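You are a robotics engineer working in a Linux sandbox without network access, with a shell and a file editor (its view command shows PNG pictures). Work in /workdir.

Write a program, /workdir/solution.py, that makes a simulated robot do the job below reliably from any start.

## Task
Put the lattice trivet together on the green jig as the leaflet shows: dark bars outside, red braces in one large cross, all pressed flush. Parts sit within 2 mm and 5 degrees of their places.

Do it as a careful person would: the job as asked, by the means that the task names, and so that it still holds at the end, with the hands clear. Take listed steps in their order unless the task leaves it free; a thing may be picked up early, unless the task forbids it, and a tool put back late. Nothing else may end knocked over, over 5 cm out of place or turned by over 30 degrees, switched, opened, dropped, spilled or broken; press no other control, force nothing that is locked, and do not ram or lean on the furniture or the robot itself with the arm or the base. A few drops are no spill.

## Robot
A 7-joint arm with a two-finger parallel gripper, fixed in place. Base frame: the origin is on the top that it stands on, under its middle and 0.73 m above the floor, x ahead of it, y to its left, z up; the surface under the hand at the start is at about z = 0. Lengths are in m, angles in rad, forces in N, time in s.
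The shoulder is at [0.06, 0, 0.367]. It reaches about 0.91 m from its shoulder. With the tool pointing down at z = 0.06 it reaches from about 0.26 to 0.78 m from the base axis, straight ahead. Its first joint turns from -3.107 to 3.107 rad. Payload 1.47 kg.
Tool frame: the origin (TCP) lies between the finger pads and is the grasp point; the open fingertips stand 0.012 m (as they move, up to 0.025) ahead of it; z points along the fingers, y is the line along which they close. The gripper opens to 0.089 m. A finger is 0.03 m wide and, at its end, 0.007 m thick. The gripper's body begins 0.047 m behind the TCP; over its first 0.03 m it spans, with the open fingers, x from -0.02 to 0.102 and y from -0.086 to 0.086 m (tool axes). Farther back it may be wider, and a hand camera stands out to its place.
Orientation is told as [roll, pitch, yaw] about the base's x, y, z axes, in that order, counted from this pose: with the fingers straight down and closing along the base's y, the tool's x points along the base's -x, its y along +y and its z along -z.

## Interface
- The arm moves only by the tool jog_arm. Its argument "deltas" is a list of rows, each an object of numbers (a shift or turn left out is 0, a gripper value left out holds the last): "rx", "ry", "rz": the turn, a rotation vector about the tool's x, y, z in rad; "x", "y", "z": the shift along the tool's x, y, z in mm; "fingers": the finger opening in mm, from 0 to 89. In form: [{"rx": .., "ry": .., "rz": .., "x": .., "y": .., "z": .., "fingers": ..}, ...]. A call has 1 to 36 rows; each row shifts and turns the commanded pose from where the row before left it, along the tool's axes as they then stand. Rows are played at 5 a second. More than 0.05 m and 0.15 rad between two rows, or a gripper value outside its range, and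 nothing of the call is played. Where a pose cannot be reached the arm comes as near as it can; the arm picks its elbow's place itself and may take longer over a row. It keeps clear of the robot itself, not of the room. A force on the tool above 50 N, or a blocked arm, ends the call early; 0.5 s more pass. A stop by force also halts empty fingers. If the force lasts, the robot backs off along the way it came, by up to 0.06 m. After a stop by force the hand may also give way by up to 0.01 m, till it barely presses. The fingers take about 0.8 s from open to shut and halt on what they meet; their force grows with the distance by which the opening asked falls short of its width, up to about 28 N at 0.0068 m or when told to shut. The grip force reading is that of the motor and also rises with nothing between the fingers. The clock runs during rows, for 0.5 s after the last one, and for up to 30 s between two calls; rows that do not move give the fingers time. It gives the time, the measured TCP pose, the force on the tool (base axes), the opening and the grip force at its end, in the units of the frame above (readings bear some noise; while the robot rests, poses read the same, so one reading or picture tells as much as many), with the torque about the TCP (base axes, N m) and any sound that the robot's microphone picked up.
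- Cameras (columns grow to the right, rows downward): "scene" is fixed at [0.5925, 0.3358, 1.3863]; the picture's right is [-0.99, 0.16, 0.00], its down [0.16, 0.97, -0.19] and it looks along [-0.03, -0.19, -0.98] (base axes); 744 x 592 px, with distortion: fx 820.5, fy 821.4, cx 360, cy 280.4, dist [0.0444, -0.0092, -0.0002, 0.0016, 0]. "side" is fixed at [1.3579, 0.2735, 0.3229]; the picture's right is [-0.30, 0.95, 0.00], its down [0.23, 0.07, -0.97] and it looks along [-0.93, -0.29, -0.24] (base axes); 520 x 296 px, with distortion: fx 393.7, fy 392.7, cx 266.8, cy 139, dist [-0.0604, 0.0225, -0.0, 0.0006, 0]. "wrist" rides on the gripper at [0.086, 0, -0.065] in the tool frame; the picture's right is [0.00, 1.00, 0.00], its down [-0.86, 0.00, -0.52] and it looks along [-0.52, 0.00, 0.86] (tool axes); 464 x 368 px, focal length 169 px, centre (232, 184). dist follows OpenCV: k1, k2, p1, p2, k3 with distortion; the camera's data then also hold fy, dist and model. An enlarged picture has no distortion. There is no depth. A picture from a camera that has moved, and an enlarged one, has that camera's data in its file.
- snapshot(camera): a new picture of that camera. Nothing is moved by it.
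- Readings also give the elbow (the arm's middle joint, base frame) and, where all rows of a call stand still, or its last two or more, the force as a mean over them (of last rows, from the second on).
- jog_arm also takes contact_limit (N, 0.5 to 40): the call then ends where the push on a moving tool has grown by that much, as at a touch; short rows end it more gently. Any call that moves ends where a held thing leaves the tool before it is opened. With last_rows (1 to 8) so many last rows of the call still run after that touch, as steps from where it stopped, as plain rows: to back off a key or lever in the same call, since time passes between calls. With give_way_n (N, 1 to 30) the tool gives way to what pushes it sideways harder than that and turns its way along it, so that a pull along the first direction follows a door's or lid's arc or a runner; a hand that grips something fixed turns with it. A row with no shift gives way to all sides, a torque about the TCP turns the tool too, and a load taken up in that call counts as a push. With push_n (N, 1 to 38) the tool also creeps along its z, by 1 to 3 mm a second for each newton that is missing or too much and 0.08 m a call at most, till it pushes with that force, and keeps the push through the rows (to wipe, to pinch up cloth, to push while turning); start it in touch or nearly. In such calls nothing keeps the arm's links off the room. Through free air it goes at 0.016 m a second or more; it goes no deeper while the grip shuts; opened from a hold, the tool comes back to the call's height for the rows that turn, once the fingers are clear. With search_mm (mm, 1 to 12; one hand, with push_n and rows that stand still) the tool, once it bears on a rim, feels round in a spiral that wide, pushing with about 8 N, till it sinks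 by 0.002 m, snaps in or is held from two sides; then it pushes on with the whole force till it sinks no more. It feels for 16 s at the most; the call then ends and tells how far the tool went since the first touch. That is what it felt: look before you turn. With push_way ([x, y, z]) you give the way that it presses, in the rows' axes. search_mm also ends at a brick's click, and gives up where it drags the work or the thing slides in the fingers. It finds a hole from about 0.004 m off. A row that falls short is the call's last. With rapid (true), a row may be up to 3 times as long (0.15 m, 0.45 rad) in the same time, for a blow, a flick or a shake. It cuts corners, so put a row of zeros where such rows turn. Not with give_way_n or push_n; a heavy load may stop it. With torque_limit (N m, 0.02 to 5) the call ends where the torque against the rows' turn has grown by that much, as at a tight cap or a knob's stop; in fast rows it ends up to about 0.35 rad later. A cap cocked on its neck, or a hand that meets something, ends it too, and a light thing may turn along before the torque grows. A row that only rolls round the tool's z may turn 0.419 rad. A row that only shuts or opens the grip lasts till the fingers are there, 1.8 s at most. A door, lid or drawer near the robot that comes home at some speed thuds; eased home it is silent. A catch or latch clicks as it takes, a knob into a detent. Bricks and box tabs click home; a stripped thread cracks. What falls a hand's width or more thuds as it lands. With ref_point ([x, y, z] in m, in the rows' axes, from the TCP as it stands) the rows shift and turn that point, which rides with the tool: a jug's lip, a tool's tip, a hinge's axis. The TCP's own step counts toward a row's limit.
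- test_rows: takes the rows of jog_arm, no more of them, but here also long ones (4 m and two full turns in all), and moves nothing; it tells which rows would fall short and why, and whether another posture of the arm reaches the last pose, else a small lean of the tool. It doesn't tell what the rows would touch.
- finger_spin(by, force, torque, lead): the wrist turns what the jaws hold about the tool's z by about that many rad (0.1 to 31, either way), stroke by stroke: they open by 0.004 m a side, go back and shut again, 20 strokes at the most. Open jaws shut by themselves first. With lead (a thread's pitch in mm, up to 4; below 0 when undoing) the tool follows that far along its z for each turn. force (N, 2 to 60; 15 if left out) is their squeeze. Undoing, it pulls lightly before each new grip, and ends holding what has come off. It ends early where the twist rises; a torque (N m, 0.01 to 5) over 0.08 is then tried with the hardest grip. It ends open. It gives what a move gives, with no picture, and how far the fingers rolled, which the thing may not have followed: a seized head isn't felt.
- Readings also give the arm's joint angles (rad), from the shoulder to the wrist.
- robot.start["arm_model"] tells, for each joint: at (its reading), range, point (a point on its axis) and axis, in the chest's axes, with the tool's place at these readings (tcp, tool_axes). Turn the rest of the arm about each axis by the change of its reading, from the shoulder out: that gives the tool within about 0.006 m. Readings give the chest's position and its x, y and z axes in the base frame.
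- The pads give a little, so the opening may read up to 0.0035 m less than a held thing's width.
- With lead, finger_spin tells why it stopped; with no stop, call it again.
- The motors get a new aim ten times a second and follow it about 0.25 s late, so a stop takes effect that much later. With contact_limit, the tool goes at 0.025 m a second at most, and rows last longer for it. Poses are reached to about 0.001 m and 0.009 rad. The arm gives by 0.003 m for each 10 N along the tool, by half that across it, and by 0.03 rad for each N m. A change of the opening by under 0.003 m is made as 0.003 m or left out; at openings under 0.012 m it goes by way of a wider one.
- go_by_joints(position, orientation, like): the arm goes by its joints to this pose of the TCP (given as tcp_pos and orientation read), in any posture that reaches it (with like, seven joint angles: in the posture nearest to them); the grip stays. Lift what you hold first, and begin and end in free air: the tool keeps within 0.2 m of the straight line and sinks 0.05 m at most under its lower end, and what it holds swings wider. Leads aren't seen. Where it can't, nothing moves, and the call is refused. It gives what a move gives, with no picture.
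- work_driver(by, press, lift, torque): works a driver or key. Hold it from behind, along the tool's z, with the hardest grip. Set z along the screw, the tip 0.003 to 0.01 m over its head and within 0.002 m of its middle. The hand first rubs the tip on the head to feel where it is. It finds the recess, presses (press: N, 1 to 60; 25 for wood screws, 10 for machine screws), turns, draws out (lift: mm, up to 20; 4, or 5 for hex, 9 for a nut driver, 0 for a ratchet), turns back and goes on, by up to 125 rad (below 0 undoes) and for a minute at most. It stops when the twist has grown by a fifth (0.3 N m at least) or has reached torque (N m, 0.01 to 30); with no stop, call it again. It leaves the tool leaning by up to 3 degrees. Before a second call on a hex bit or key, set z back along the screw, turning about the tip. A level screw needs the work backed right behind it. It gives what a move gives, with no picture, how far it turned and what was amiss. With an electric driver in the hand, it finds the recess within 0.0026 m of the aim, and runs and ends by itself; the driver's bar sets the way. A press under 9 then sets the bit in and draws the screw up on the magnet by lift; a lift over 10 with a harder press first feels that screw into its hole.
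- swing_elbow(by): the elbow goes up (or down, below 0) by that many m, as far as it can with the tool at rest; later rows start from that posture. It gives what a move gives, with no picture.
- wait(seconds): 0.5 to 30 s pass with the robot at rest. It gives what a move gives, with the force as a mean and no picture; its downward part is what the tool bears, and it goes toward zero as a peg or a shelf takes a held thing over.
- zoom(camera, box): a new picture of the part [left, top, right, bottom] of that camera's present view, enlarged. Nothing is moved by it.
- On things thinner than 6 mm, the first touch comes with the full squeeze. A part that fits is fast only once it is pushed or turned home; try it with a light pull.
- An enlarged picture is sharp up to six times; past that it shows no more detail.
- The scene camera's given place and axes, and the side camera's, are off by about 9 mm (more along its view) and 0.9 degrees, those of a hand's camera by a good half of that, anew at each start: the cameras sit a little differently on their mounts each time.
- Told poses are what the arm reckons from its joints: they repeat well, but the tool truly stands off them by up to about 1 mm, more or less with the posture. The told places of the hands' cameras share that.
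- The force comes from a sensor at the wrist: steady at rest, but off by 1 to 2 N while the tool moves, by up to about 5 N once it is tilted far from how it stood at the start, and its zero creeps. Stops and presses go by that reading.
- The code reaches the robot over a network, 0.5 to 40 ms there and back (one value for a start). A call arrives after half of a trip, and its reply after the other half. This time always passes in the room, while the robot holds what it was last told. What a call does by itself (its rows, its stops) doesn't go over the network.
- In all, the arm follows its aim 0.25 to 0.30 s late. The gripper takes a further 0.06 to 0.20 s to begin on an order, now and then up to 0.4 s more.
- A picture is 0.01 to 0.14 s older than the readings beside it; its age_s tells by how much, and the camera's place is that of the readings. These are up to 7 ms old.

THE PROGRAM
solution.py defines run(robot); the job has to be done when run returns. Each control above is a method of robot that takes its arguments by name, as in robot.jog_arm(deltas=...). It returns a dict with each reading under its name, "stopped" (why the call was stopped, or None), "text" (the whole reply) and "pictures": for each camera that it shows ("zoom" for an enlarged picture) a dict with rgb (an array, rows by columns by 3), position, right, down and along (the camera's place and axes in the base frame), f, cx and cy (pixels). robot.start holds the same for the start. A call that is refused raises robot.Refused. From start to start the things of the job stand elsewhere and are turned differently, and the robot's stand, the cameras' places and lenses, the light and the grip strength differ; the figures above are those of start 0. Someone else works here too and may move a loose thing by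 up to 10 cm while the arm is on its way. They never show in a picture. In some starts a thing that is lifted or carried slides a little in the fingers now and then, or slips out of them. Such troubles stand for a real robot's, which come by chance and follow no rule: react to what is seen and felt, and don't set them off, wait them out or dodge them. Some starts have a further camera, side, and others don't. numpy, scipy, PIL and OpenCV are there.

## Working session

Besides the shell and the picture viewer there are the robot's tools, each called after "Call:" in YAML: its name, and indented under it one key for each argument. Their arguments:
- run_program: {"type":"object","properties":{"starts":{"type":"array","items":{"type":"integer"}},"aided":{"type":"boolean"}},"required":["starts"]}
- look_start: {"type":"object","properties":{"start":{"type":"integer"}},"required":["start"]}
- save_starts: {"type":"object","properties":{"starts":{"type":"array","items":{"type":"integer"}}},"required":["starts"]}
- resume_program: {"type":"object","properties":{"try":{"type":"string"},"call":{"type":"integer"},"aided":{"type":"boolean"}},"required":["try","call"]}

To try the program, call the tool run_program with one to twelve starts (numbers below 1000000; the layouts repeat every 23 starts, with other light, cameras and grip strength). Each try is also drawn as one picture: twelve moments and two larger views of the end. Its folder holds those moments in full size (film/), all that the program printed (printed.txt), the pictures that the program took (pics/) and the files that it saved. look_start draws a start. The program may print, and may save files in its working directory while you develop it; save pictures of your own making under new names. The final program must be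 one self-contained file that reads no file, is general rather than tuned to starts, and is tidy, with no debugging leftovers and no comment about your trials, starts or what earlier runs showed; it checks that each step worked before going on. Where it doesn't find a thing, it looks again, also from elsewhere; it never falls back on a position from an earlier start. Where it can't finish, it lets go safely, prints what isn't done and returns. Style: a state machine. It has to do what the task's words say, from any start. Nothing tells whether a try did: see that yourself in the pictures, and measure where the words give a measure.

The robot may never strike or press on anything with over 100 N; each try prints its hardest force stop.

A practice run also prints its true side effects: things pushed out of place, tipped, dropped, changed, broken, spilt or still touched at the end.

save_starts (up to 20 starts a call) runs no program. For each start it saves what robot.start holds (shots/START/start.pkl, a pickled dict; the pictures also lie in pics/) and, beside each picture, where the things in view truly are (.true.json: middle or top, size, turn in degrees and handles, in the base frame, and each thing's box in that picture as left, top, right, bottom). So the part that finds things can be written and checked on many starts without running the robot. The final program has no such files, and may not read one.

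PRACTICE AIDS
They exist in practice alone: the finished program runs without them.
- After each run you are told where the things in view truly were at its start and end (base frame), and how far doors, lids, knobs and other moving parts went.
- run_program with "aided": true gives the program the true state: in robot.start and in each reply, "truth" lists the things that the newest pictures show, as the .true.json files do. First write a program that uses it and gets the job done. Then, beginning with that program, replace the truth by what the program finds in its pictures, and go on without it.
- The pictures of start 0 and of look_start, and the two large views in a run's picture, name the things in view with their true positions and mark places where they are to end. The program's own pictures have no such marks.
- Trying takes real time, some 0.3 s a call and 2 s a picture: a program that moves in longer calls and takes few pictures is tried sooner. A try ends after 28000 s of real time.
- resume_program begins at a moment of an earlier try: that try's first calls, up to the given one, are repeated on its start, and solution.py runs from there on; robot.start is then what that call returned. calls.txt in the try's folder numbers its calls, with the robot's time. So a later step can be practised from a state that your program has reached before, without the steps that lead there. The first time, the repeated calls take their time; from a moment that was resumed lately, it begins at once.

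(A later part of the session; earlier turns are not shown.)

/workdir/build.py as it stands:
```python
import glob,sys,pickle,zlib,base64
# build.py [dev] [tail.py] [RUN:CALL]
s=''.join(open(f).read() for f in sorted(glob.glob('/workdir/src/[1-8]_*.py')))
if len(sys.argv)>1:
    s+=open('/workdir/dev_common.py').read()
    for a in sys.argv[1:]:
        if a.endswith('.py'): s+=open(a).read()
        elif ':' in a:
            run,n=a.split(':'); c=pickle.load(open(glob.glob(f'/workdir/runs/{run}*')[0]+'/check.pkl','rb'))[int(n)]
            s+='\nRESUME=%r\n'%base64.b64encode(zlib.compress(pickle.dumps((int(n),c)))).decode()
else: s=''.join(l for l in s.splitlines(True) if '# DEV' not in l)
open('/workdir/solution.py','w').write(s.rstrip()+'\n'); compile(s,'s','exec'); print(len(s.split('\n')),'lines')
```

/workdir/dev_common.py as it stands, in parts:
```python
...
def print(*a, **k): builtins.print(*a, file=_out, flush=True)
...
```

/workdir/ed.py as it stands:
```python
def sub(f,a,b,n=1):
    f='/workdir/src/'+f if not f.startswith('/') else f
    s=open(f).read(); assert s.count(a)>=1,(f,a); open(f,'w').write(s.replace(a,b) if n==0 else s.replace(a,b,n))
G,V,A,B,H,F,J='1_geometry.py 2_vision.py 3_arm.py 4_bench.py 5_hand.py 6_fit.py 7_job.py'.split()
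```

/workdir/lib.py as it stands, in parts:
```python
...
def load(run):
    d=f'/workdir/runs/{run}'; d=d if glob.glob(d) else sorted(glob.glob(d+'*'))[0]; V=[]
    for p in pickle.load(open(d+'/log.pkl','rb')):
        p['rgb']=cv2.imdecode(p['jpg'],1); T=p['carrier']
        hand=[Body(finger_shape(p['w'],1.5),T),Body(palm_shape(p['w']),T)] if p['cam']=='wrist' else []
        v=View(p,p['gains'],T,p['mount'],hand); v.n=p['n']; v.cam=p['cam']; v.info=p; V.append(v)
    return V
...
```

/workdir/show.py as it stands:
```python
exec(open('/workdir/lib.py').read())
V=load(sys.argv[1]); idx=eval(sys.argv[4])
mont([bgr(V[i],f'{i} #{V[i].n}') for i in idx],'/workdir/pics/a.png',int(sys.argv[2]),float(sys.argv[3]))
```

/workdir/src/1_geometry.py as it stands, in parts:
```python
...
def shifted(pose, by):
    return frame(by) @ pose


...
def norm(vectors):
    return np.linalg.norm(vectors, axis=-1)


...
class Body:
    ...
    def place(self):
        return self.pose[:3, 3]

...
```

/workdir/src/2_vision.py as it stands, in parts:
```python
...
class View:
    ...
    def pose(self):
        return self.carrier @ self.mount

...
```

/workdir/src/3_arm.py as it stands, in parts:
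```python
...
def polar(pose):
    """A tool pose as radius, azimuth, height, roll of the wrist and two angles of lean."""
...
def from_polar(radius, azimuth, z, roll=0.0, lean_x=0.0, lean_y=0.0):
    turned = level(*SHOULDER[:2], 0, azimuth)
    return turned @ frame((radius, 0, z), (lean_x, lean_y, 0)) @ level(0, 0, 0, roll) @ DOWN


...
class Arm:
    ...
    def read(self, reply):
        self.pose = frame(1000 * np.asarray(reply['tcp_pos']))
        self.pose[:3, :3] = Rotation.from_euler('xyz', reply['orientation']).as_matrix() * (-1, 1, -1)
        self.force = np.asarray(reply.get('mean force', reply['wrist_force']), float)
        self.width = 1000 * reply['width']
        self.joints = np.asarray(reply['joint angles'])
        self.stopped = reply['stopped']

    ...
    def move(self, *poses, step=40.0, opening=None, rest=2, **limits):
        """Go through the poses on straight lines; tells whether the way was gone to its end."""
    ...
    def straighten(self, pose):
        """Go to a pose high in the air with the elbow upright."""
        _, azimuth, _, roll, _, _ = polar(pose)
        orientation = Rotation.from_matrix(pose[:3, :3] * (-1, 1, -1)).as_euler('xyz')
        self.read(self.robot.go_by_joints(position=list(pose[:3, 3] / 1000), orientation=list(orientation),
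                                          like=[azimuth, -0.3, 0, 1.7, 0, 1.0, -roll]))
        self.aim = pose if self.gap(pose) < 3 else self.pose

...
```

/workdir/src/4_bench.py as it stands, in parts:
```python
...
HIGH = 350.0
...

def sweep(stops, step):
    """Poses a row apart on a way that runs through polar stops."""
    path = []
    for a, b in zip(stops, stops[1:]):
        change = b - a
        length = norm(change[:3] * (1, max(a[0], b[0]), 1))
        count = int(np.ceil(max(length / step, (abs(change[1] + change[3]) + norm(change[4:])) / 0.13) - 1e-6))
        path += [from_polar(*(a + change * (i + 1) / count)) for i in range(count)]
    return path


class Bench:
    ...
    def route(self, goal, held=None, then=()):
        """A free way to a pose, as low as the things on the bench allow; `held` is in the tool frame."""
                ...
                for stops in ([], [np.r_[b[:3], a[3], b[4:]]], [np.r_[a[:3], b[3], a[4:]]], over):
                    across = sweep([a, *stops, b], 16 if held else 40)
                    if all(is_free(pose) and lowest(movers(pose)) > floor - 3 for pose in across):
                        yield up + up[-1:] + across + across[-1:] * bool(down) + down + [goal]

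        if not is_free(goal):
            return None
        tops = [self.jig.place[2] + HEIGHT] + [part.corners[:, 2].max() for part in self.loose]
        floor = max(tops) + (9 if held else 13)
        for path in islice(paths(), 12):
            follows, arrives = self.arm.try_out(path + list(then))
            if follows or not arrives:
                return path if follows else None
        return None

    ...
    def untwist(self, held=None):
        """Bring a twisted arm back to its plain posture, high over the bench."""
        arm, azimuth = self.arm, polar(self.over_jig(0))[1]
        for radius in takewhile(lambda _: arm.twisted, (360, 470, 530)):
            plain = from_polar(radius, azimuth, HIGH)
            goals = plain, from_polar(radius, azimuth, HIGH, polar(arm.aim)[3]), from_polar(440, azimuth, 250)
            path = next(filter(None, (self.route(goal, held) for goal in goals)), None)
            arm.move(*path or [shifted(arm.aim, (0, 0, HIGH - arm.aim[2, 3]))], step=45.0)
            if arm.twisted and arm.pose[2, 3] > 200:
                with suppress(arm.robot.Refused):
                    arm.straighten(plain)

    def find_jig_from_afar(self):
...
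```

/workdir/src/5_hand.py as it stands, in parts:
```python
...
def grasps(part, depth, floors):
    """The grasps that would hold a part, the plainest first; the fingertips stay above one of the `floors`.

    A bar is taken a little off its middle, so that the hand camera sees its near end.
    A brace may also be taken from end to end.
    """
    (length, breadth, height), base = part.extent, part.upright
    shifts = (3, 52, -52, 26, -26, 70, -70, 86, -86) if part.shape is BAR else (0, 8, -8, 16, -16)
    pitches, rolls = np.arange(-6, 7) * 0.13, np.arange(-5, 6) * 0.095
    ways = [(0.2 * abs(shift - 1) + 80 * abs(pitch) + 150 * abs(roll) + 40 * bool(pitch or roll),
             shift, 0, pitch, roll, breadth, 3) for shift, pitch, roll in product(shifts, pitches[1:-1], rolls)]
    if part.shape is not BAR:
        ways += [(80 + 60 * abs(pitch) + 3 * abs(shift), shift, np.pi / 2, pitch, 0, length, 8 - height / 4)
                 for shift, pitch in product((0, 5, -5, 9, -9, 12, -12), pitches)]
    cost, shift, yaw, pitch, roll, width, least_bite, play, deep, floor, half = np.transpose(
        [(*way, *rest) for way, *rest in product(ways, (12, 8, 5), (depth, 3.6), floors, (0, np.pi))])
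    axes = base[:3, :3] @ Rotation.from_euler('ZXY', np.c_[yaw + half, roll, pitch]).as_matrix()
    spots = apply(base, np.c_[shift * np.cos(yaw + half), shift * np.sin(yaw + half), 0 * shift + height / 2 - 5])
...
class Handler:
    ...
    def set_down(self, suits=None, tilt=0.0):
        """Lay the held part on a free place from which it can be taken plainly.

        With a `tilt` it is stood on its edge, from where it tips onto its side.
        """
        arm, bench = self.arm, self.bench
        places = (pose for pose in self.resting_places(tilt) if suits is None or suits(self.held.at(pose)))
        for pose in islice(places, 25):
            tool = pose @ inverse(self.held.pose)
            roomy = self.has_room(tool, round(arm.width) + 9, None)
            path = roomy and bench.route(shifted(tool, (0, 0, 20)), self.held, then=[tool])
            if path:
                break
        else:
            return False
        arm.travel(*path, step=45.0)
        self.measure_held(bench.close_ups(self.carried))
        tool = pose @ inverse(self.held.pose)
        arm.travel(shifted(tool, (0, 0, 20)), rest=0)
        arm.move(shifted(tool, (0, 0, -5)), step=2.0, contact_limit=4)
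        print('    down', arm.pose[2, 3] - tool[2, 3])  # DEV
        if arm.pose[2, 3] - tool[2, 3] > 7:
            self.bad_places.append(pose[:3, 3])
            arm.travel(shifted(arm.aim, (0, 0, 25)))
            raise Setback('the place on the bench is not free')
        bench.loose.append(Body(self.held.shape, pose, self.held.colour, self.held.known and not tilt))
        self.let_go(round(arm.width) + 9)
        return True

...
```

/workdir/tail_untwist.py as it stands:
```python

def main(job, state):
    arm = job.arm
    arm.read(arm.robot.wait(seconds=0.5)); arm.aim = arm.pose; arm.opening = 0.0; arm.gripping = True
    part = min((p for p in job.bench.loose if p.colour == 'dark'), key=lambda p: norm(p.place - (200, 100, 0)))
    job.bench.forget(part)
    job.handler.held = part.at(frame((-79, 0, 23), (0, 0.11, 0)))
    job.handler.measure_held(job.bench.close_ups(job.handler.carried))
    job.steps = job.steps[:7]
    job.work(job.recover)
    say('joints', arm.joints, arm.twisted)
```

```bash
cd /workdir && cat runs/030_start46/log.txt | sed 's/F \[.*w / w /; s/M \[.*q \[/q [/; s/{.mean force.*//' | cut -c1-200 | head -70
```

```text
   #320 wai n0 {'seconds': 0.5} [421.2   1.2 349. ]  w 12.2 q [ 2.5  0.5 -2.6  2.3  0.3  1.2 -0.2] t 499.6  
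   #321 wai n0 {'seconds': 0.5} [421.2   1.2 349. ]  w 12.2 q [ 2.5  0.5 -2.6  2.3  0.3  1.2 -0.2] t 500.7  
    held SLID  0.87 0.94 2.88 ends 1.0 [-81.046   0.114  24.899] d [-2.046  0.114  1.899] [  0.526 -10.533   3.668]
STATE recover 5
   #325 jog n4  [419.7   1.8 350.8]  w 12.2 q [ 2.5  0.5 -2.6  2.3  0.3  1.2 -0.2] t 502.4  
   #328 jog n10  [529.7   2.7 350.3]  w 12.2 q [ 2.4  0.  -2.4  2.   0.   1.2 -0. ] t 505.0  
   #329 go_ n0  [530.    1.7 350. ]  w 12.2 q [ 2.4  0.  -2.4  2.   0.   1.2 -0. ] t 508.5  
   #331 jog n7  [589.7   2.4 349.7]  w 12.2 q [ 2.4 -0.3 -2.3  1.7 -0.2  1.2  0.1] t 510.5  
STATE set_down 5
Setback: there is no free place on the bench.
STATE recover 5
   #334 jog n14  [419.9   1.2 349.9]  w 12.2 q [ 2.4  0.5 -2.5  2.3  0.3  1.2 -0.3] t 515.5  
   #337 jog n10  [529.8   2.  350. ]  w 12.2 q [ 2.3  0.  -2.3  2.   0.   1.2 -0. ] t 518.1  
   #338 go_ n0  [530.2   2.4 350. ]  w 12.2 q [ 2.6  0.  -2.6  2.   0.   1.2 -0. ] t 521.5  
   #340 jog n7  [590.6   2.1 350.1]  w 12.2 q [ 2.5 -0.2 -2.5  1.7 -0.2  1.2  0.1] t 523.6  
STATE set_down 5
Setback: there is no free place on the bench.
STATE recover 5
   #343 jog n14  [419.8   1.6 350.1]  w 12.2 q [ 2.5  0.5 -2.6  2.3  0.3  1.2 -0.2] t 528.5  
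   #346 jog n10  [529.3   2.4 350. ]  w 12.2 q [ 2.4  0.  -2.4  2.   0.   1.2 -0. ] t 531.1  
   #347 go_ n0  [529.6   2.1 350. ]  w 12.2 q [ 2.3  0.  -2.3  2.   0.   1.2 -0. ] t 534.6  
   #349 jog n7  [589.8   2.5 350. ]  w 12.2 q [ 2.4 -0.3 -2.3  1.7 -0.2  1.2  0.1] t 536.6  
STATE set_down 5
Setback: there is no free place on the bench.
STATE recover 5
   #352 jog n14  [419.9   1.7 349.9]  w 12.2 q [ 2.4  0.5 -2.5  2.3  0.3  1.2 -0.3] t 541.5  
   #355 jog n10  [529.5   2.  350.3]  w 12.2 q [ 2.3  0.  -2.3  2.   0.   1.2 -0. ] t 544.2  
   #356 go_ n0  [530.1   2.3 350.6]  w 12.2 q [ 2.6  0.  -2.6  2.   0.   1.2 -0. ] t 547.5  
   #358 jog n7  [589.6   2.7 349.3]  w 12.2 q [ 2.5 -0.2 -2.4  1.7 -0.2  1.2  0.1] t 549.6  
STATE set_down 5
Setback: there is no free place on the bench.
STATE recover 5
   #361 jog n14  [419.6   1.6 350.1]  w 12.2 q [ 2.5  0.5 -2.6  2.3  0.3  1.2 -0.2] t 554.6  
   #364 jog n10  [529.2   2.1 350.1]  w 12.2 q [ 2.3  0.  -2.3  2.   0.   1.2 -0. ] t 557.2  
   #365 go_ n0  [529.8   1.9 350.1]  w 12.2 q [ 2.3  0.  -2.3  2.   0.   1.2 -0. ] t 560.7  
   #367 jog n7  [590.    2.3 350. ]  w 12.2 q [ 2.4 -0.3 -2.3  1.7 -0.2  1.2  0.2] t 562.7  
STATE set_down 5
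Setback: there is no free place on the bench.
STATE recover 5
   #370 jog n14  [419.6   1.5 350.1]  w 12.2 q [ 2.4  0.5 -2.5  2.3  0.3  1.2 -0.3] t 567.8  
   #373 jog n10  [529.3   2.1 350. ]  w 12.2 q [ 2.3  0.  -2.3  2.   0.   1.2 -0. ] t 570.5  
   #374 go_ n0  [529.9   2.2 350. ]  w 12.2 q [ 2.5  0.  -2.5  2.   0.   1.2 -0. ] t 573.8  
   #376 jog n7  [589.7   2.3 350.1]  w 12.2 q [ 2.5 -0.2 -2.5  1.8 -0.2  1.2  0.1] t 575.8  
STATE set_down 5
Setback: there is no free place on the bench.
STATE recover 5
   #379 jog n14  [419.6   1.6 349.8]  w 12.2 q [ 2.5  0.5 -2.6  2.3  0.3  1.2 -0.2] t 580.9  
   #382 jog n10  [529.2   2.3 349.9]  w 12.2 q [ 2.3  0.  -2.3  2.   0.   1.2 -0. ] t 583.5  
   #383 go_ n0  [530.3   2.4 350.1]  w 12.2 q [ 2.3  0.  -2.3  2.   0.   1.2 -0. ] t 587.0  
   #385 jog n7  [590.1   2.4 350.1]  w 12.2 q [ 2.4 -0.3 -2.3  1.7 -0.2  1.2  0.2] t 589.0  
STATE set_down 5
Setback: there is no free place on the bench.
STATE recover 5
   #388 jog n14  [419.6   1.7 350.1]  w 12.2 q [ 2.4  0.5 -2.5  2.3  0.3  1.2 -0.3] t 594.0  
   #391 jog n10  [529.5   1.6 349.3]  w 12.2 q [ 2.3  0.  -2.3  2.   0.   1.2 -0. ] t 596.7  
   #392 go_ n0  [530.2   2.5 350. ]  w 12.2 q [ 2.8  0.  -2.8  2.   0.   1.2  0. ] t 600.0  
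   #394 jog n7  [590.2   1.9 350.3]  w 12.2 q [ 2.6 -0.2 -2.6  1.7 -0.1  1.2  0.1] t 602.1  
STATE set_down 5
Setback: there is no free place on the bench.
STATE recover 5
   #397 jog n14  [419.6   1.7 350.1]  w 12.2 q [ 2.5  0.5 -2.5  2.3  0.3  1.2 -0.2] t 607.1  
   #400 jog n10  [529.6   1.9 350.1]  w 12.2 q [ 2.3  0.  -2.3  2.   0.   1.2 -0. ] t 609.8  
   #401 go_ n0  [529.9   2.3 350.4]  w 12.2 q [ 2.9  0.  -2.9  2.   0.   1.2  0. ] t 613.2  
   #403 jog n7  [589.7   2.5 349.7]  w 12.2 q [ 2.7 -0.2 -2.6  1.7 -0.1  1.2  0.1] t 615.3  
STATE set_down 5
Setback: there is no free place on the bench.
STATE recover 5
   #406 jog n14  [419.8   1.7 349.9]  w 12.2 q [ 2.5  0.5 -2.6  2.3  0.3  1.2 -0.2] t 620.3  
   #409 jog n10  [529.4   1.9 350.5]  w 12.2 q [ 2.3  0.  -2.4  2.   0.   1.2 -0. ] t 623.0  
   #410 go_ n0  [529.5   1.9 350.4]  w 12.2 q [ 2.3  0.  -2.3  2.   0.   1.2 -0. ] t 626.4  
```

```bash
cd /workdir && sed -i "s/    job.steps = job.steps\[:7\]/    job.steps = job.steps[:6]; job.bench.scene_views = [arm.look('scene')]/" tail_untwist.py && python3 build.py dev tail_untwist.py 028_start46:319
```

```text
1973 lines
```

Call:
resume_program:
  try: "028_start46"
  call: 341

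```text
start 46: the program ran to its end; ended at 648 s after 95 calls; force stops 0; side effects: none; picture: runs/031_start46/film.png
truly, at the start (base frame, m): 
truly, at the end (base frame, m): 
joints [ 0.908  0.305 -0.859  2.449  0.459  0.541 -0.333] False
placed 6 real 111 cpu 3 calls 414 pics 15 t 647
```

```bash
cd /workdir && cat runs/031_start46/log.txt | sed 's/F \[.*w / w /; s/M \[.*q \[/q [/; s/{.mean force.*//' | cut -c1-200 | head -60
```

```text
   #320 wai n0 {'seconds': 0.5} [421.2   1.2 349. ]  w 12.2 q [ 2.5  0.5 -2.6  2.3  0.3  1.2 -0.2] t 499.6  
   #321 wai n0 {'seconds': 0.5} [421.2   1.2 349. ]  w 12.2 q [ 2.5  0.5 -2.6  2.3  0.3  1.2 -0.2] t 500.7  
    held SLID  0.87 0.94 2.88 ends 1.0 [-81.043   0.116  24.896] d [-2.043  0.116  1.896] [  0.511 -10.512   3.556]
STATE recover 5
   #326 jog n4  [419.7   1.8 350.8]  w 12.2 q [ 2.5  0.5 -2.6  2.3  0.3  1.2 -0.2] t 502.5  
   #329 jog n10  [529.6   2.6 350.8]  w 12.2 q [ 2.4  0.  -2.4  2.   0.   1.2 -0. ] t 505.1  
   #330 go_ n0  [529.9   1.8 350.1]  w 12.2 q [ 2.4  0.  -2.4  2.   0.   1.2 -0. ] t 508.6  
   #332 jog n7  [590.2   2.1 349.9]  w 12.2 q [ 2.4 -0.3 -2.3  1.7 -0.2  1.2  0.1] t 510.6  
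STATE set_down 5
   #335 jog n30  [586.7 225.7  44.8]  w 12.2 q [ 2.9 -1.1 -2.3  1.6 -0.9  1.   0.5] t 517.8  
    held same  0.85 0.88 -0.55 ends 1.0 [-79.546   0.092  23.613] d [ 1.497 -0.024 -1.283] [0.369 6.881 2.583]
   #338 jog n1  [586.7 225.7  44.8]  w 12.2 q [ 2.9 -1.1 -2.3  1.6 -0.9  1.   0.5] t 518.9  
   #339 jog n15 {'contact_limit': 4} [587.2 226.2  31.4]  w 10: touch 
    down 6.708110778691662
   #340 jog n4  [586.6 225.8  31.4]  w 21.8 q [ 2.9 -1.1 -2.4  1.6 -0.9  1.   0.5] t 523.0  
   #341 jog n6  [589.8 227.7  65.2]  w 21.8 q [ 2.9 -1.  -2.3  1.6 -0.9  1.   0.5] t 524.8  
STATE choose 5
   #343 jog n16  [419.7   1.9 350.4]  w 21.8 q [ 1.1 -0.7 -0.9  2.3 -0.5  1.3  0.5] t 528.6  
CHECKPOINT 343
STATE take 5
   #345 jog n13  [513.  194.2  66.8]  w 24.3 q [ 2.8 -0.8 -2.4  2.1 -0.9  0.7  0.6] t 531.9  
    grasp [493.      0.404  33.446  -0.      0.      0.   ] 24 [ 3.     0.    25.423]
    refit dark 1.0 0.001 1.0 [-4.68  -1.883  0.303]
   #348 jog n11  [508.8 192.1  50.2]  w 24.3 q [ 2.8 -0.8 -2.4  2.1 -1.   0.6  0.6] t 534.9  
   #349 jog n10 {'contact_limit': 6} [508.9 191.6  34.2]  w 24.3 q [ 2.8 -0.9 -2.4  2.1 -1.   0.6  0.7] t 537.5  
   #350 jog n1  [508.9 191.6  34.2]  w 12.2 q [ 2.8 -0.9 -2.4  2.1 -1.   0.6  0.7] t 538.7  
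   #351 jog n7  [509.1 192.7  64.4]  w 12.2 q [ 2.7 -0.8 -2.3  2.1 -1.   0.7  0.6] t 540.7  
    held same  1.0 1.0 0.06 ends 1.0 [-3.126 -0.032 25.85 ] d [ 0.097 -0.032 -0.012] [-0.02  -0.761  1.282]
STATE insert 5
   #355 jog n20  [577.5   4.7  66.9]  w 12.2 q [ 2.3 -1.  -2.2  2.  -1.1  0.9 -0.9] t 545.6  
    held same  0.98 0.98 0.02 ends 1.0 [-3.247  0.082 25.   ] d [-0.102  0.114 -0.853] [-0.006  8.883 -0.196]
    lattice 0.9 [-0.367  0.13   0.636] [0.154 0.051 0.791]
   #359 jog n6  [578.1   5.2  66. ]  w 12.2 q [ 2.3 -1.  -2.2  2.  -1.1  0.8 -0.9] t 548.4  
    err [  0.384   0.262 -19.465] [-1.877 -0.685 -4.149] release 0.0
   #360 jog n25 {'contact_limit': 4} [578.    5.7  46.1]  w 23: touch 
    above -0.4328893367948723 [0.402 0.016] [-0.118 -0.067]
   #361 jog n4  [578.    5.7  46.1]  w 19.8 q [ 2.3 -1.  -2.2  1.9 -1.1  0.8 -0.9] t 555.1  
   #362 jog n4  [578.2   5.4  61.3]  w 19.8 q [ 2.3 -1.  -2.2  2.  -1.1  0.8 -0.9] t 556.5  
STATE press 5
   #363 jog n6  [578.    2.5  65.2]  w 0.0 q [ 2.3 -1.  -2.2  2.  -1.1  0.8 -0.9] t 558.3  
   #364 jog n16 {'contact_limit': 12} [578.1   2.1  52.5]  w 14: touch 
    proud 12 0.20188625070383637
   #365 jog n5  [578.    2.3  82.3]  w 0.0 q [ 2.2 -0.9 -2.2  2.  -1.1  0.9 -0.9] t 563.3  
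   #366 jog n4  [578.    2.2  82.2]  w 24.0 q [ 2.2 -0.9 -2.2  2.  -1.1  0.9 -0.9] t 565.5  
    refit dark 0.88 0.002 1.0 [0.61  0.485 0.194]
STATE choose 6
   #370 jog n16  [420.1   2.2 350. ]  w 24.0 q [ 1.  -0.6 -0.8  2.3 -0.5  1.3  0.4] t 569.5  
CHECKPOINT 370
STATE press_all 6
   #372 jog n12  [577.5  80.2  82.5]  w 24.0 q [ 0.8  0.8 -0.7  2.   0.8  0.7 -0.3] t 572.5  
   #373 jog n6  [577.8  80.2  65.8]  w 0.0 q [ 0.8  0.8 -0.7  2.   0.8  0.7 -0.4] t 574.4  
   #374 jog n16 {'contact_limit': 12} [577.9  80.3  52.2]  w 15: touch 
    proud 12 -0.09811374929616079
   #375 jog n6  [577.8  79.9  81.8]  w 0.0 q [ 0.8  0.7 -0.7  2.   0.7  0.7 -0.3] t 579.7  
   #377 jog n7  [421.8  79.8  82.8]  w 0.0 q [ 1.1  0.4 -0.8  2.6  0.8  0.4 -0.3] t 581.7  
   #378 jog n6  [421.7  80.1  66.1]  w 0.0 q [ 1.   0.4 -0.7  2.5  0.8  0.4 -0.4] t 583.5  
   #379 jog n16 {'contact_limit': 12} [421.9  80.1  52.1]  w 14: touch 
    proud 12 -0.1981137492961622
   #380 jog n6  [421.8  80.5  82.5]  w 0.0 q [ 1.1  0.4 -0.8  2.6  0.8  0.4 -0.3] t 588.7  
   #382 jog n10  [577.3 -76.2  81.7]  w 0.0 q [ 0.5  0.8 -0.7  2.   0.8  0.7 -0.6] t 591.3  
```

```bash
cd /workdir && cat > e.py <<'EOF'
from ed import *
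sub(B,'''        for radius in takewhile(lambda _: arm.twisted, (360, 470, 530)):
            plain = from_polar(radius, azimuth, HIGH)
            goals = plain, from_polar(radius, azimuth, HIGH, polar(arm.aim)[3]), from_polar(440, azimuth, 250)
            path = next(filter(None, (self.route(goal, held) for goal in goals)), None)
            arm.move(*path or [shifted(arm.aim, (0, 0, HIGH - arm.aim[2, 3]))], step=45.0)
            if arm.twisted and arm.pose[2, 3] > 200:
                with suppress(arm.robot.Refused):
                    arm.straighten(plain)
''','''        if not arm.twisted:
            return
        plain = from_polar(360, azimuth, HIGH)
        goals = plain, from_polar(360, azimuth, HIGH, polar(arm.aim)[3]), from_polar(440, azimuth, 250)
        path = next(filter(None, (self.route(goal, held) for goal in goals)), None)
        arm.move(*path or [shifted(arm.aim, (0, 0, HIGH - arm.aim[2, 3]))], step=45.0)
        if arm.pose[2, 3] > 200:
            with suppress(arm.robot.Refused):
                arm.straighten(plain)
''')
sub(B,"floor = max(tops) + (9 if held else 13)","floor = max(tops) + (9 + droop(held) if held else 13)")
sub(B,'''def sweep(stops, step):''','''def droop(held):
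    """How much lower than measured a part may hang that is held off its middle."""
    return 0.1 * norm(held.place[:2])


def sweep(stops, step):''')
sub(H,"if arm.pose[2, 3] - tool[2, 3] > 7:","if arm.pose[2, 3] - tool[2, 3] > 7 + droop(self.held):")
sub(H,"ways = [(0.2 * abs(shift - 1) + 80 * abs(pitch)","ways = [(0.2 * abs(shift - 1) + 50 * (abs(shift) > 60) + 80 * abs(pitch)")
EOF
python3 e.py; python3 t18.py | cut -c1-170; python3 - <<'EOF'
exec(open('/workdir/lib.py').read())
V=load('031_start46')
print([(i,v.n,v.cam) for i,v in enumerate(V)])
EOF
python3 show.py 031_start46 3 1 "0,1,3,4,5,6"
```

```text
028_start57 310 light r 187 hd 1.23 old [188.9    1.22  -0.    -0.  ] new (array([190.85,   1.22,   0.03,   0.09]), 'wd 159 stand 47 shift 3') rake [183.83   1.22   0.21 
028_start55 269 dark r 146 hd 0.57 old [192.19   0.42   0.     0.  ] new (array([194.61,   0.42,  -0.05,   0.12]), 'wd 170 stand 60 shift 54') rake [144.06   0.54   0.53 
028_start55 315 light r 196 hd 1.50 old [197.04   1.48   0.     0.  ] new (array([199.11,   1.48,   0.01,   0.09]), 'wd 167 stand 26 shift 2') rake [192.5    1.49   0.05 
028_start55 340 light r 164 hd 1.46 old [194.12   1.    -0.     0.  ] new (array([180.1 ,   1.14,  -0.24,   0.11]), 'wd 170 stand 47 shift 56') rake [160.29   1.45   0.07
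028_start55 530 red r 219 hd -2.27 old [219.57   0.87  -0.     0.  ] new (array([219.57,   0.87,  -0.  ,   0.  ]), 'wd 167 stand 27 shift 0') rake None 0.1s
028_start54 225 dark r 108 hd 1.26 old [160.99   0.72  -0.01   0.16] new (array([140.59,   0.91,   0.08,   0.3 ]), 'wd 162 stand 13 shift 54') rake [106.23   1.27  -0.02 
028_start54 293 light r 195 hd 1.50 old [195.73   1.49   0.     0.  ] new (array([197.8 ,   1.49,   0.01,   0.1 ]), 'wd 166 stand 60 shift 3') rake [191.18   1.5    0.04 
028_start54 468 red r 192 hd -2.62 old [192.14   0.52  -0.     0.  ] new (array([194.62,   0.51,  -0.06,   0.11]), 'wd 168 stand 27 shift -2') rake [190.53   0.5    0.54 
028_start52 245 light r 212 hd 2.33 old [210.97   2.32   0.     0.  ] new (array([215.08,  -0.81,   0.  ,   0.  ]), 'wd 163 stand 60 shift -2') rake [209.92  -0.8   -0.43
028_start52 651 red r 219 hd 0.94 old [219.04   0.94   0.     0.  ] new (array([219.04,   0.94,   0.  ,   0.  ]), 'wd 166 stand 23 shift 0') rake [216.35   0.94   0.37   
028_start52 803 red r 195 hd 1.80 old [195.35  -1.34   0.    -0.  ] new (array([200.49,  -1.25,   0.12,   0.04]), 'wd 162 stand 27 shift -18') rake [192.14  -1.34  -0.14 
028_start51 147 light r 216 hd 2.01 old [217.84  -1.12   0.    -0.  ] new (array([217.84,  -1.12,   0.  ,  -0.  ]), 'wd 166 stand 60 shift -3') rake [212.67  -1.12  -0.27
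028_start50 374 dark r 121 hd 1.51 old [127.    -1.6    0.01   0.29] new (array([129.72,   1.49,   0.03,   0.38]), 'wd 169 stand 15 shift 3') rake [116.99   1.51   0.04  
028_start48 43 dark r 214 hd 2.41 old [216.67  -0.72   0.     0.  ] new (array([216.67,  -0.72,   0.  ,   0.  ]), 'wd 165 stand 60 shift -2') rake [211.57  -0.71  -0.47  
028_start48 100 dark r 156 hd 2.10 old [187.84  -0.8   -0.    -0.  ] new (array([189.71,  -0.79,   0.09,   0.09]), 'wd 161 stand 60 shift -54') rake [152.32  -1.02  -0.32
028_start46 319 dark r 170 hd 0.88 old [137.95  -1.73   0.03   0.19] new (array([162.75,  -2.1 ,   0.19,   0.33]), 'wd 195 stand 15 shift -26') rake [167.58   0.87   0.4 
023_start58 164 light r 169 hd 2.28 old [206.83  -0.67   0.    -0.  ] new (array([189.13,  -0.75,   0.09,   0.09]), 'wd 161 stand 46 shift -28') rake [166.04  -0.85  -0.4
023_start50 359 light r 185 hd 1.52 old [188.8    1.38   0.    -0.  ] new (array([190.84,   1.38,   0.02,   0.09]), 'wd 159 stand 50 shift 26') rake [181.31   1.52   0.04
023_start49 220 dark r 180 hd 0.91 old [185.62   0.91   0.12   0.15] new (array([187.15,   0.92,   0.17,   0.23]), 'wd 192 stand 13 shift 2') rake [177.2    0.9    0.39  
023_start49 253 light r 218 hd 1.29 old [219.03   1.28  -0.    -0.  ] new (array([219.03,   1.28,  -0.  ,  -0.  ]), 'wd 166 stand 60 shift 3') rake [214.05   1.29   0.17 
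023_start49 281 light r 178 hd 1.51 old [189.03   1.24  -0.     0.  ] new (array([190.99,   1.24,   0.03,   0.09]), 'wd 159 stand 47 shift 52') rake [174.49   1.51   0.04
023_start49 417 red r 137 hd -2.91 old [155.66   0.2   -0.03   0.13] new (array([157.92,   0.2 ,  -0.05,   0.25]), 'wd 166 stand 15 shift -21') rake None 0.1s
021_start54 243 dark r 129 hd 1.95 old [181.36  -0.72   0.09   0.1 ] new (array([183.03,  -0.72,   0.17,   0.2 ]), 'wd 183 stand 18 shift -90') rake [115.88  -1.39  -0.32
021_start54 270 dark r 127 hd 2.24 old [193.06  -0.55  -0.     0.  ] new (array([171.4 ,  -0.63,   0.23,   0.32]), 'wd 204 stand 12 shift -60') rake [173.63  -0.66  -0.36
020_start55 469 light r 185 hd 1.41 old [190.79   1.28   0.    -0.  ] new (array([192.78,   1.28,   0.03,   0.09]), 'wd 161 stand 29 shift 26') rake [180.75   1.41   0.1 
[(0, 322, 'wrist'), (1, 323, 'wrist'), (2, 324, 'scene'), (3, 336, 'wrist'), (4, 337, 'wrist'), (5, 346, 'wrist'), (6, 347, 'wrist'), (7, 352, 'wrist'), (8, 353, 'wrist'), (9, 356, 'wrist'), (10, 357, 'wrist'), (11, 358, 'wrist'), (12, 367, 'wrist'), (13, 368, 'wrist'), (14, 414, 'wrist')]
```

View /workdir/pics/a.png

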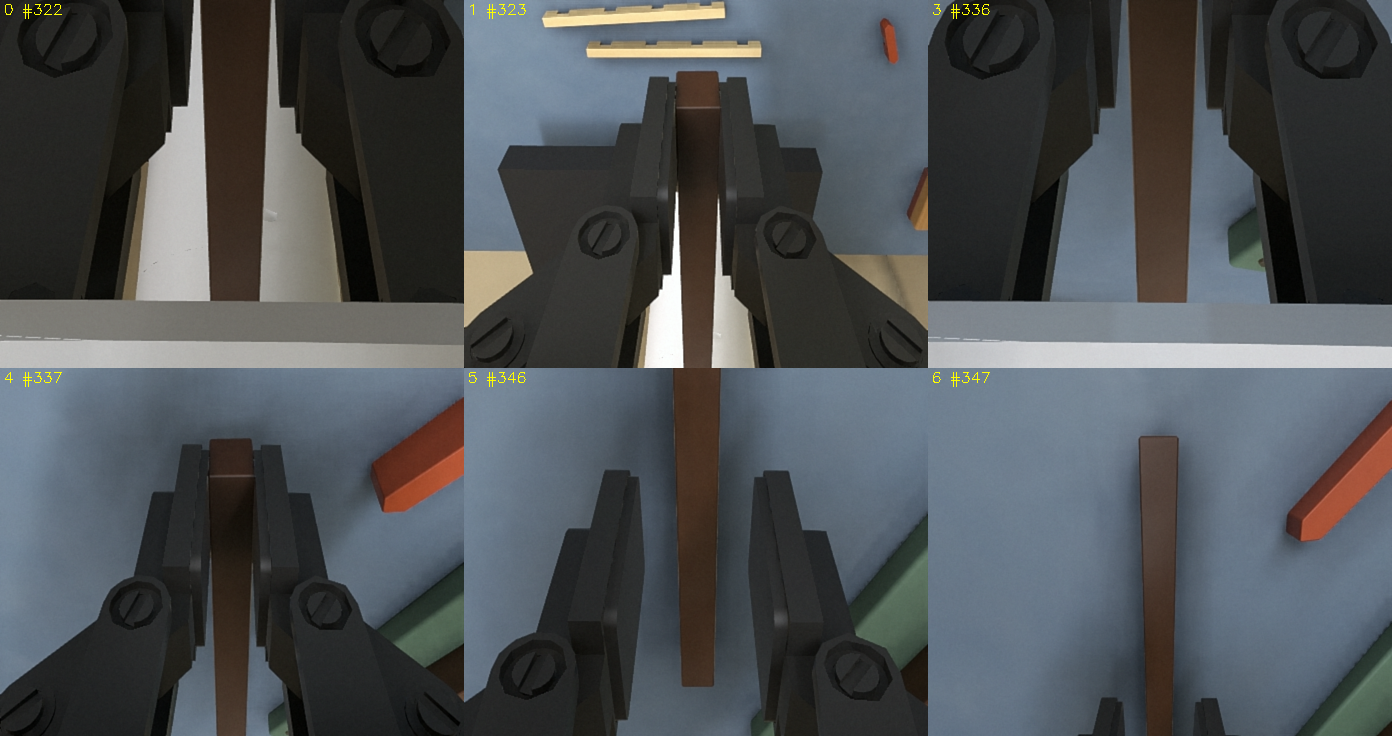

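```bash
cd /workdir && cat src/2_vision.py; python3 build.py && python3 -m pyflakes solution.py; awk 'length>120{print FILENAME": "FNR": "length}' solution.py
```

```text
# ---------------------------------------------------------------- vision

SWELL, CREASE = 0.05, 0.25
BARE = ('table', 'green')
TABLE_TINT = np.exp([-0.135, 0.0, 0.135])
RED_KEY, GREEN_KEY = np.array([1.0, -1.0, 0.0]), np.array([0.0, 1.0, -1.0])


def told_camera_pose(picture):
    pose = np.eye(4)
    axes = np.c_[picture['right'], picture['down'], picture['along']]
    pose[:3, :3] = Rotation.from_matrix(axes).as_matrix()
    pose[:3, 3] = 1000 * np.asarray(picture['position'])
    return pose


def white_balance(rgb):
    """Gains that give the blue table top its usual tint."""
    pixels = cv2.blur(rgb.astype(np.float32), (5, 5)).reshape(-1, 3) + 4
    pixels = pixels[pixels[:, 1] > 50]
    blueness = np.log(pixels[:, 2] / pixels[:, 0]) + np.log(pixels[:, 2] / pixels[:, 1])
    table = np.median(pixels[blueness > np.percentile(blueness, 95) - 0.12], axis=0)
    return TABLE_TINT * table[1] / table


class View:
    """A picture with its camera; `carrier` is the pose that the camera is mounted on."""

    def __init__(self, picture, gains, carrier, mount, hand=()):
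        self.raw, self.gains = picture['rgb'], gains
        self.f = picture['f']
        self.centre = np.array([picture['cx'], picture['cy']]) - 0.5
        self.size = np.array(self.raw.shape[1::-1])
        self.carrier, self.mount, self.hand = carrier, mount, list(hand)

    @cached_property
    def rgb(self):
        return (self.raw * self.gains).astype(np.float32)

    @property
    def pose(self):
        return self.carrier @ self.mount

    @property
    def eye(self):
        return self.pose[:3, 3]

    def project(self, points):
        local = apply(inverse(self.pose), points)
        return self.centre + self.f * local[..., :2] / np.maximum(local[..., 2:], 1)

    def rays(self, pixels):
        rays = np.c_[(pixels - self.centre) / self.f, np.ones(len(pixels))] @ self.pose[:3, :3].T
        return rays / norm(rays)[:, None]

    def holds(self, points, border=4):
        pixels = self.project(points)
        return ((pixels > border) & (pixels < self.size - border)).all(-1)

    def sees(self, points, hidden=()):
        return self.holds(points) & (cast(self.hand + list(hidden), self.eye, points - self.eye)[0] > 1)

    def cover(self, bodies):
        """The pixels that the bodies take up."""
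        mask = np.zeros(self.size[::-1], np.uint8)
        for body in bodies:
            for solid in body.shape.solids:
                corners = apply(body.pose, solid.reshape(-1, 3))
                corners = corners[(corners - self.eye) @ self.pose[:3, 2] > 10]
                if len(corners) > 2:
                    hull = cv2.convexHull(np.round(16 * self.project(corners)).astype(np.int32))
                    cv2.fillConvexPoly(mask, hull, 1, shift=4)
        return mask > 0

    @cached_property
    def masks(self):
        """The pixels of each colour, by the logarithms of red and blue over green."""
        rgb = cv2.GaussianBlur(self.rgb, (0, 0), 0.9) + 3
        r, b = np.log(rgb[..., 0] / rgb[..., 1]), np.log(rgb[..., 2] / rgb[..., 1])
        blue = (r < -0.03) & (b > 0.03)
        bright = rgb[..., 1] / (np.median(rgb[blue, 1]) if blue.mean() > 0.02 else 105.0)
        green = (r + 0.4 * b < -0.15) & (b < -0.03) & (bright > 0.2)
        red = (r > 0.33) & (r + 0.55 * b > 0.29)
        shaded = (bright < 0.65) & (b > -0.18)
        return {'green': green, 'red': red,
                'table': (r + 0.4 * b < -0.03) & (r < 0.01) & ((b > 0.03) | shaded) & (bright > 0.22) & ~green,
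                'white': (np.abs(r - 0.02) < 0.08) & (np.abs(b + 0.02) < 0.09) & (bright > 0.7),
                'light': (b < -0.18) & (r > 0) & (r + 0.4 * b < 0.065) & (bright > 0.3),
                'dark': (r > 0.05) & (r + 0.6 * b > 0.025) & ~red & (bright < 1.25) & (rgb[..., 0] > 18)}

    def from_above(self, mask, grid, hidden=()):
        """A mask of this picture, read off at the points of a grid."""
        if hidden:
            mask = mask & ~cv2.dilate(self.cover(hidden).astype(np.uint8), np.ones((3, 3))).astype(bool)
        pixels = self.project(grid).astype(np.float32)
        return cv2.remap(mask.astype(np.float32), pixels, None, cv2.INTER_LINEAR) > 0.5


def share(views, points, colours, hidden=()):
    """Of the points that are in view, the share that shows one of the colours; nan if few are."""
    seen, shown = np.zeros((2, len(points)), bool)
    for view in views:
        here = view.sees(points, hidden)
        columns, rows = np.round(view.project(points[here])).astype(int).T
        shown[here] |= np.any([view.masks[colour][rows, columns] for colour in colours], axis=0)
        seen |= here
    return shown[seen].mean() if seen.mean() > 0.3 else np.nan


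def ground_grid(middle, reach, step, z):
    steps = np.arange(-reach, reach, step)
    x, y = np.meshgrid(middle[0] + steps, middle[1] + steps)
    return np.dstack([x, y, np.full_like(x, z)])


def best_rectangle(points, length, width, cell, headings):
    """The rectangle that holds most points: its middle, its heading and the count."""
    best = (None, None, -1)
    for heading in headings:
        axes = level(0, 0, 0, heading)[:2, :2]
        local = points @ axes
        low = local.min(0) - cell
        cells = np.round((local - low) / cell).astype(int)
        counts = np.zeros(cells.max(0) + 2, np.float32)
        np.add.at(counts, tuple(cells.T), 1)
        window = (int(width / cell) | 1, int(length / cell) | 1)
        sums = cv2.boxFilter(counts, -1, window, normalize=False, borderType=cv2.BORDER_CONSTANT)
        sums = cv2.GaussianBlur(sums, (0, 0), 1.5)
        if sums.max() > best[2]:
            peak = np.array(np.unravel_index(sums.argmax(), sums.shape))
            best = (axes @ (low + cell * peak), heading, sums.max())
    return best


def find_parts(views, colour, middle, reach, z, furniture, hidden):
    """Rough poses of the bars or braces of one colour that lie about a place."""
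    cell = 1.5
    length = (PLAIN_BRACE if colour == 'red' else BAR).size[0]
    grid = ground_grid(middle, reach, cell, z)
    mask = np.any([v.from_above(v.masks[colour], grid, v.hand + furniture + hidden) for v in views], axis=0)
    mask = cv2.morphologyEx(mask.astype(np.uint8), cv2.MORPH_OPEN, np.ones((3, 3)))
    count, labels = cv2.connectedComponents(cv2.dilate(mask, np.ones((11, 11))))
    least, found = 5.5 * length / cell ** 2, []
    for label in range(1, count):
        points = grid[(labels == label) & (mask > 0)][:, :2]
        while least < len(points) < 25 * least:
            place, heading, filled = best_rectangle(points, length, 14, cell, np.radians(np.arange(0, 180, 2)))
            along, across = np.abs((points - place) @ level(0, 0, 0, heading)[:2, :2]).T
            own = (along < length / 2 + 12) & (across < 13)
            if filled < least:
                break
            (x, y), sides, angle = cv2.minAreaRect(points[own].astype(np.float32))
            pose = level(x, y, z, np.radians(angle + 90 * (sides[1] > sides[0])))
            beside = np.array(list(product(np.linspace(-0.5, 0.5, 7) * length, range(16, 41, 6), [0])))
            bare = [share(views, apply(pose, side * beside), BARE, furniture) for side in (-1, 1)]
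            if max(sides) > 0.6 * length and not np.less(bare, 0.25).any() and np.greater(bare, 0.4).any():
                found.append(pose)
            points = points[~own]
    return found


def find_jig(view, z):
    """The jig's rough pose, from the largest green patch of its size."""
    grid = ground_grid(SHOULDER, 1000, 2.5, z)
    mask = view.from_above(view.masks['green'], grid, view.hand).astype(np.uint8)
    count, labels = cv2.connectedComponents(cv2.morphologyEx(mask, cv2.MORPH_OPEN, np.ones((5, 5))))
    for label in sorted(range(1, count), key=lambda k: -(labels == k).sum()):
        (x, y), sides, angle = cv2.minAreaRect(grid[labels == label][:, :2].astype(np.float32))
        if np.all(np.abs(np.sort(sides) - np.sort(PLATE[:2])) < 25):
            return level(x, y, z, np.radians(angle + 90 * (sides[1] > sides[0])))
    return None


def find_leaflet(views, jig, z):
    """The leaflet's pose, from the line beside the jig where the table gives way to white paper."""
    cell = 2.5
    grid = ground_grid(jig.place, 560, cell, z)
    paper, table = (np.any([v.from_above(v.masks[colour], grid, v.hand) for v in views], axis=0)
                    for colour in ('white', 'table'))
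    paper &= ~table
    best = (0, None)
    for side, skew in product((0, np.pi), np.radians(np.arange(-14, 14.1, 1))):
        base = level(*jig.place[:2], z, heading_of(jig.pose) + side + skew)
        x, y = np.meshgrid(np.arange(-400, 400, cell), np.arange(110, 400, cell))
        spots = (apply(base, np.dstack([x, y, 0 * x])) - grid[0, 0])[..., :2].astype(np.float32) / cell
        white, blue = (cv2.blur(cv2.remap(m.astype(np.float32), spots, None, cv2.INTER_LINEAR), (1, 3))
                       for m in (paper, table))
        edge = cv2.blur(white[4:] * blue[:-4], (int(LEAFLET_WIDTH / cell), 1), borderType=cv2.BORDER_CONSTANT)
        row, column = np.unravel_index(edge.argmax(), edge.shape)
        if edge.max() > best[0]:
            best = (edge.max(), base @ frame((x[0, column], y[row + 2, 0], 0)))
    return Body(LEAFLET, best[1]) if best[0] > 0.55 else None


def trace_edges(view, body, others, reach, outline_only):
    """Look across each visible edge of a body for steps in the picture.

    Gives the edge points, the directions in which they are measured, the side on which the body
    lies (0 at a crease), and for each point the three clearest steps: their offsets and strengths.
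    """
    eye, bodies = view.eye, [body] + others + view.hand
    points = apply(body.pose, body.shape.points)
    tangents = body.shape.tangents @ body.pose[:3, :3].T
    across = np.cross(points - eye, tangents)
    keep = view.holds(points, 5 - 4 * reach * outline_only) & (norm(across) > 0.3 * norm(points - eye))
    points, tangents, across = points[keep], tangents[keep], across[keep] / norm(across[keep])[:, None]
    if len(points) == 0:
        return None
    depth = norm(points - eye)
    (run_a, normal_a, hit_a), (run_b, normal_b, hit_b) = (
        cast(bodies, eye, (points + side * across - eye) / depth[:, None]) for side in (0.03, -0.03))
    unlike = [other.colour == 'green' or body.colour == 'red' != other.colour for other in others]
    unlike = np.array([False] + unlike + [False] * len(view.hand) + [True])
    outline = ((hit_a == 0) & unlike[hit_b]) | ((hit_b == 0) & unlike[hit_a])
    inward = np.where(hit_a != hit_b, np.where(hit_a == 0, 1, -1), np.sign(run_b - run_a) * (np.abs(run_a - run_b) > 2))
    crease = (normal_a * normal_b).sum(1) < 0.95
    keep = (np.abs(np.minimum(run_a, run_b) - depth) < 0.3) & (outline if outline_only else crease | (inward != 0))
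    if not keep.any():
        return None
    points, tangents, across, outline, inward = (a[keep] for a in (points, tangents, across, outline, inward))
    cut = body.shape.rounding * np.minimum(np.abs(across @ body.pose[:3, :3]).sum(1) - 1, 0.41)
    points = points + across * (inward * cut)[:, None]

    pixel = np.median(depth[keep]) / view.f
    count = int(np.ceil(reach / pixel)) + 3
    offsets = pixel * np.arange(-count, count + 1)
    spots = (points[:, None, None] + tangents[:, None, None] * np.linspace(-1, 1, 5)[:, None, None]
             + across[:, None, None] * offsets[:, None])
    pixels = view.project(spots).astype(np.float32).reshape(len(points), -1, 2)
    strips = cv2.remap(view.rgb, pixels, None, cv2.INTER_LINEAR, borderMode=cv2.BORDER_REPLICATE)
    slope = gaussian_filter1d(strips.reshape(len(points), 5, -1, 3).mean(1), 1.0, axis=1, order=1)
    key = GREEN_KEY if body.colour == 'green' else RED_KEY
    strength = np.where(outline[:, None], inward[:, None] * (slope @ key), 0.5 * norm(slope))

    before, here, after = strength[:, 1:-3], strength[:, 2:-2], strength[:, 3:-1]
    peaks = np.where((here >= before) & (here > after) & (here > 0.9), here, 0)
    exact = offsets[2:-2] + 0.5 * pixel * (before - after) / np.minimum(before - 2 * here + after, -1e-6)
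    order = np.argsort(-peaks, axis=1)[:, :3]
    return points, across, inward, np.take_along_axis(exact, order, 1), np.take_along_axis(peaks, order, 1)


def twist_rows(pose, points, directions):
    """How points move along their directions when a pose shifts and turns about its own axes."""
    directions = directions @ pose[:3, :3]
    return np.c_[directions, np.cross(apply(inverse(pose), points), directions)]


def fit(views, bodies, others, spread, reaches, mount_spread=None):
    """Move the bodies as one till their edges lie on those in the pictures.

    `spread` tells how far their pose may be off, as shifts and turns about the axes
    of the first; `reaches` how far to search in each pass. With `mount_spread` the
    camera's mount is fitted too. Gives the share of edge points that found an edge.
    """
    prior = 1 / np.maximum(np.r_[spread, mount_spread or np.zeros(6), SWELL], 1e-5) ** 2
    total, support = np.zeros(13), 0.0
    for reach in reaches:
        rows, offsets, strengths = [], [], []
        for view, body in product(views, bodies):
            traced = trace_edges(view, body, [b for b in bodies if b is not body] + others, reach, reach > 1.3)
            if traced:
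                points, across, inward, offset, strength = traced
                rows.append(np.c_[twist_rows(bodies[0].pose, points, across),
                                  -twist_rows(view.pose, points, across), inward])
                offsets.append(offset)
                strengths.append(strength)
        if sum(map(len, rows)) < 12:
            return 0.0
        rows, offsets, strengths = np.vstack(rows), np.vstack(offsets), np.vstack(strengths)
        index, change, total[12] = np.arange(len(rows)), np.zeros(13), 0.0
        trust = np.where(rows[:, 12], 1.0, CREASE) * min(1, 60 / len(rows)) / 0.15 ** 2
        for width in reach * np.array([0.8, 0.6, 0.45, 0.35, 0.25, 0.2]):
            misses = offsets - (rows @ change)[:, None]
            choice = (np.sqrt(strengths) / (1 + (misses / width) ** 2)).argmax(1)
            miss, seen = misses[index, choice], strengths[index, choice] > 0
            weight = trust * seen / (1 + (miss / width) ** 2) ** 2
            change += np.linalg.solve((rows.T * weight) @ rows + np.diag(prior),
                                      rows.T @ (weight * miss) - prior * (total + change))
        support = np.mean(seen & (np.abs(miss) < max(0.45, reach / 3)))
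        total += change
        motion = bodies[0].pose @ frame(change[:3], change[3:6]) @ inverse(bodies[0].pose)
        for body in bodies:
            body.pose = motion @ body.pose
        for view in views:
            view.mount = view.mount @ frame(change[6:9], change[9:12])
    return support


def end_support(views, part, others):
    """The share of a part's end edges that show where they should; long edges tell nothing of a shift along it."""
    found = []
    for traced in filter(None, (trace_edges(view, part, others, 1.0, True) for view in views)):
        points, across, _, _, strength = traced
        at_end = np.abs(apply(inverse(part.pose), points)[:, 0]) > part.shape.size[0] / 2 - 5
        found += list(strength[at_end & (np.abs(across @ part.pose[:3, 0]) > 0.3), 0] > 0)
    return np.mean(found) if len(found) > 2 else 1.0


def mismatch(views, body, others):
    """The area about a body where its colour and its outline disagree, as a share of its own."""
    wrong = area = 0.0
    for view in views:
        own, scale = view.cover([body]), norm(body.place - view.eye) / view.f
        near = cv2.dilate(own.astype(np.uint8), np.ones((2 * int(2.5 / scale) + 1,) * 2)) > 0
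        free, coloured = ~view.cover(view.hand), view.masks[body.colour]
        in_front = [other for other in others if other.colour != 'green' and other.place[2] > body.place[2] - 5]
        missing = own & ~coloured & (view.masks['table'] | view.masks['green'] | ~view.cover(in_front))
        spare = near & ~own & coloured & ~view.cover([other for other in others if other.colour == body.colour])
        differs = ((missing | spare) & free).astype(np.uint8)
        wrong += cv2.morphologyEx(differs, cv2.MORPH_OPEN, np.ones((3, 3))).sum() * scale ** 2
        area += (own & free).sum() * scale ** 2
    return wrong / area if area > 60 else 1.0


def lying_spread(pose, shift, turn):
    """A spread for `fit` that lets a part slide and turn on what it lies on."""
    upright = np.abs(pose[2, :3])
    return np.r_[shift * (1 - upright) + 0.5 * upright, 0.003 * (1 - upright) + turn * upright]


def readings(views, rough, others, ground=None):
    """Each shape and side up that a part may have, fitted to the views and rated; the best first.

    Without a `ground` to lie on, the part may be propped up on other things.
    """
    rated = []
    for shape, quarters in product((PLAIN_BRACE, NOTCHED_BRACE) if rough.colour == 'red' else (BAR,),
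                                   np.arange(0, 4, 0.5) if ground is None else range(4)):
        if shape is PLAIN_BRACE and quarters >= 2:
            continue
        pose = rough.flat @ frame(turn=(quarters * np.pi / 2, 0, 0))
        if ground is None:
            spread = (8, 5, 5, 0.2, 10 / shape.size[0], 10 / shape.size[0])
        else:
            pose[2, 3] = ground + shape.size[2 - quarters % 2] / 2
            spread = lying_spread(pose, 8, 0.1)
        part = Body(shape, pose, rough.colour)
        support = fit(views, [part], others, spread, (8, 5, 3, 1.5, 1, 0.8))
        rated.append((mismatch(views, part, others) + 0.15 * (1 - support), part))
    print('    id', part.colour, part.place.round(1), np.array([r[0] for r in rated]))  # DEV
    return sorted(rated, key=lambda entry: entry[0])


def identify(views, rough, others, ground):
    """Tell a lying part's shape and which side is up. Gives the fitted part, or None if it is unclear."""
    (best, part), (second, _) = readings(views, rough, others, ground)[:2]
    part.known = True
    return part if best < 0.13 and second - best > 0.018 else None


def find_stray(views, rough, others, ground):
    """A part that may lie on other things, from the space that shows its colour from all sides."""
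    cell, length = 2.5, rough.shape.size[0]
    grid = np.vstack([ground_grid(rough.place, 200, cell, ground + z) for z in np.arange(2, 58, cell)])
    alike = [other for other in others if other.colour == rough.colour]
    coloured = np.all([view.from_above(view.masks[rough.colour], grid) for view in views], axis=0)
    unexplained = np.sum([view.from_above(view.masks[rough.colour], grid, alike) for view in views], axis=0)
    points = grid[coloured & (unexplained >= 2)]
    least = 0.2 * rough.shape.size.prod() / cell ** 3
    print('    stray', len(points), least)  # DEV
    if len(points) < least:
        return None
    place, heading, _ = best_rectangle(points[:, :2], length, 14, cell, np.radians(np.arange(0, 180, 3)))
    base = level(*place, 0, heading)
    along, across, z = apply(inverse(base), points).T
    own = (np.abs(along) < length / 2 + 8) & (np.abs(across) < 11)
    if own.sum() < least or np.ptp(along[own]) < 0.6 * length:
        return None
    middle = np.percentile(along[own], (2, 98)).mean()
    (yaw, rise), (aside, height) = np.polyfit(along[own] - middle, np.c_[across, z][own], 1)
    pose = base @ level(middle, aside, height, np.arctan(yaw)) @ frame(turn=(0, -np.arctan(rise), 0))
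    wrong, part = readings(views, rough.at(pose), others)[0]
    print('    stray at', pose[:3, 3], rise, part.place, part.pose[2, :3], wrong)  # DEV
    return part if wrong < 0.5 else None
1871 lines
solution.py: 1017: 123
solution.py: 1040: 123
solution.py: 1176: 122
solution.py: 1351: 121
solution.py: 1497: 123
solution.py: 1567: 124
python3.13: No module named pyflakes
```

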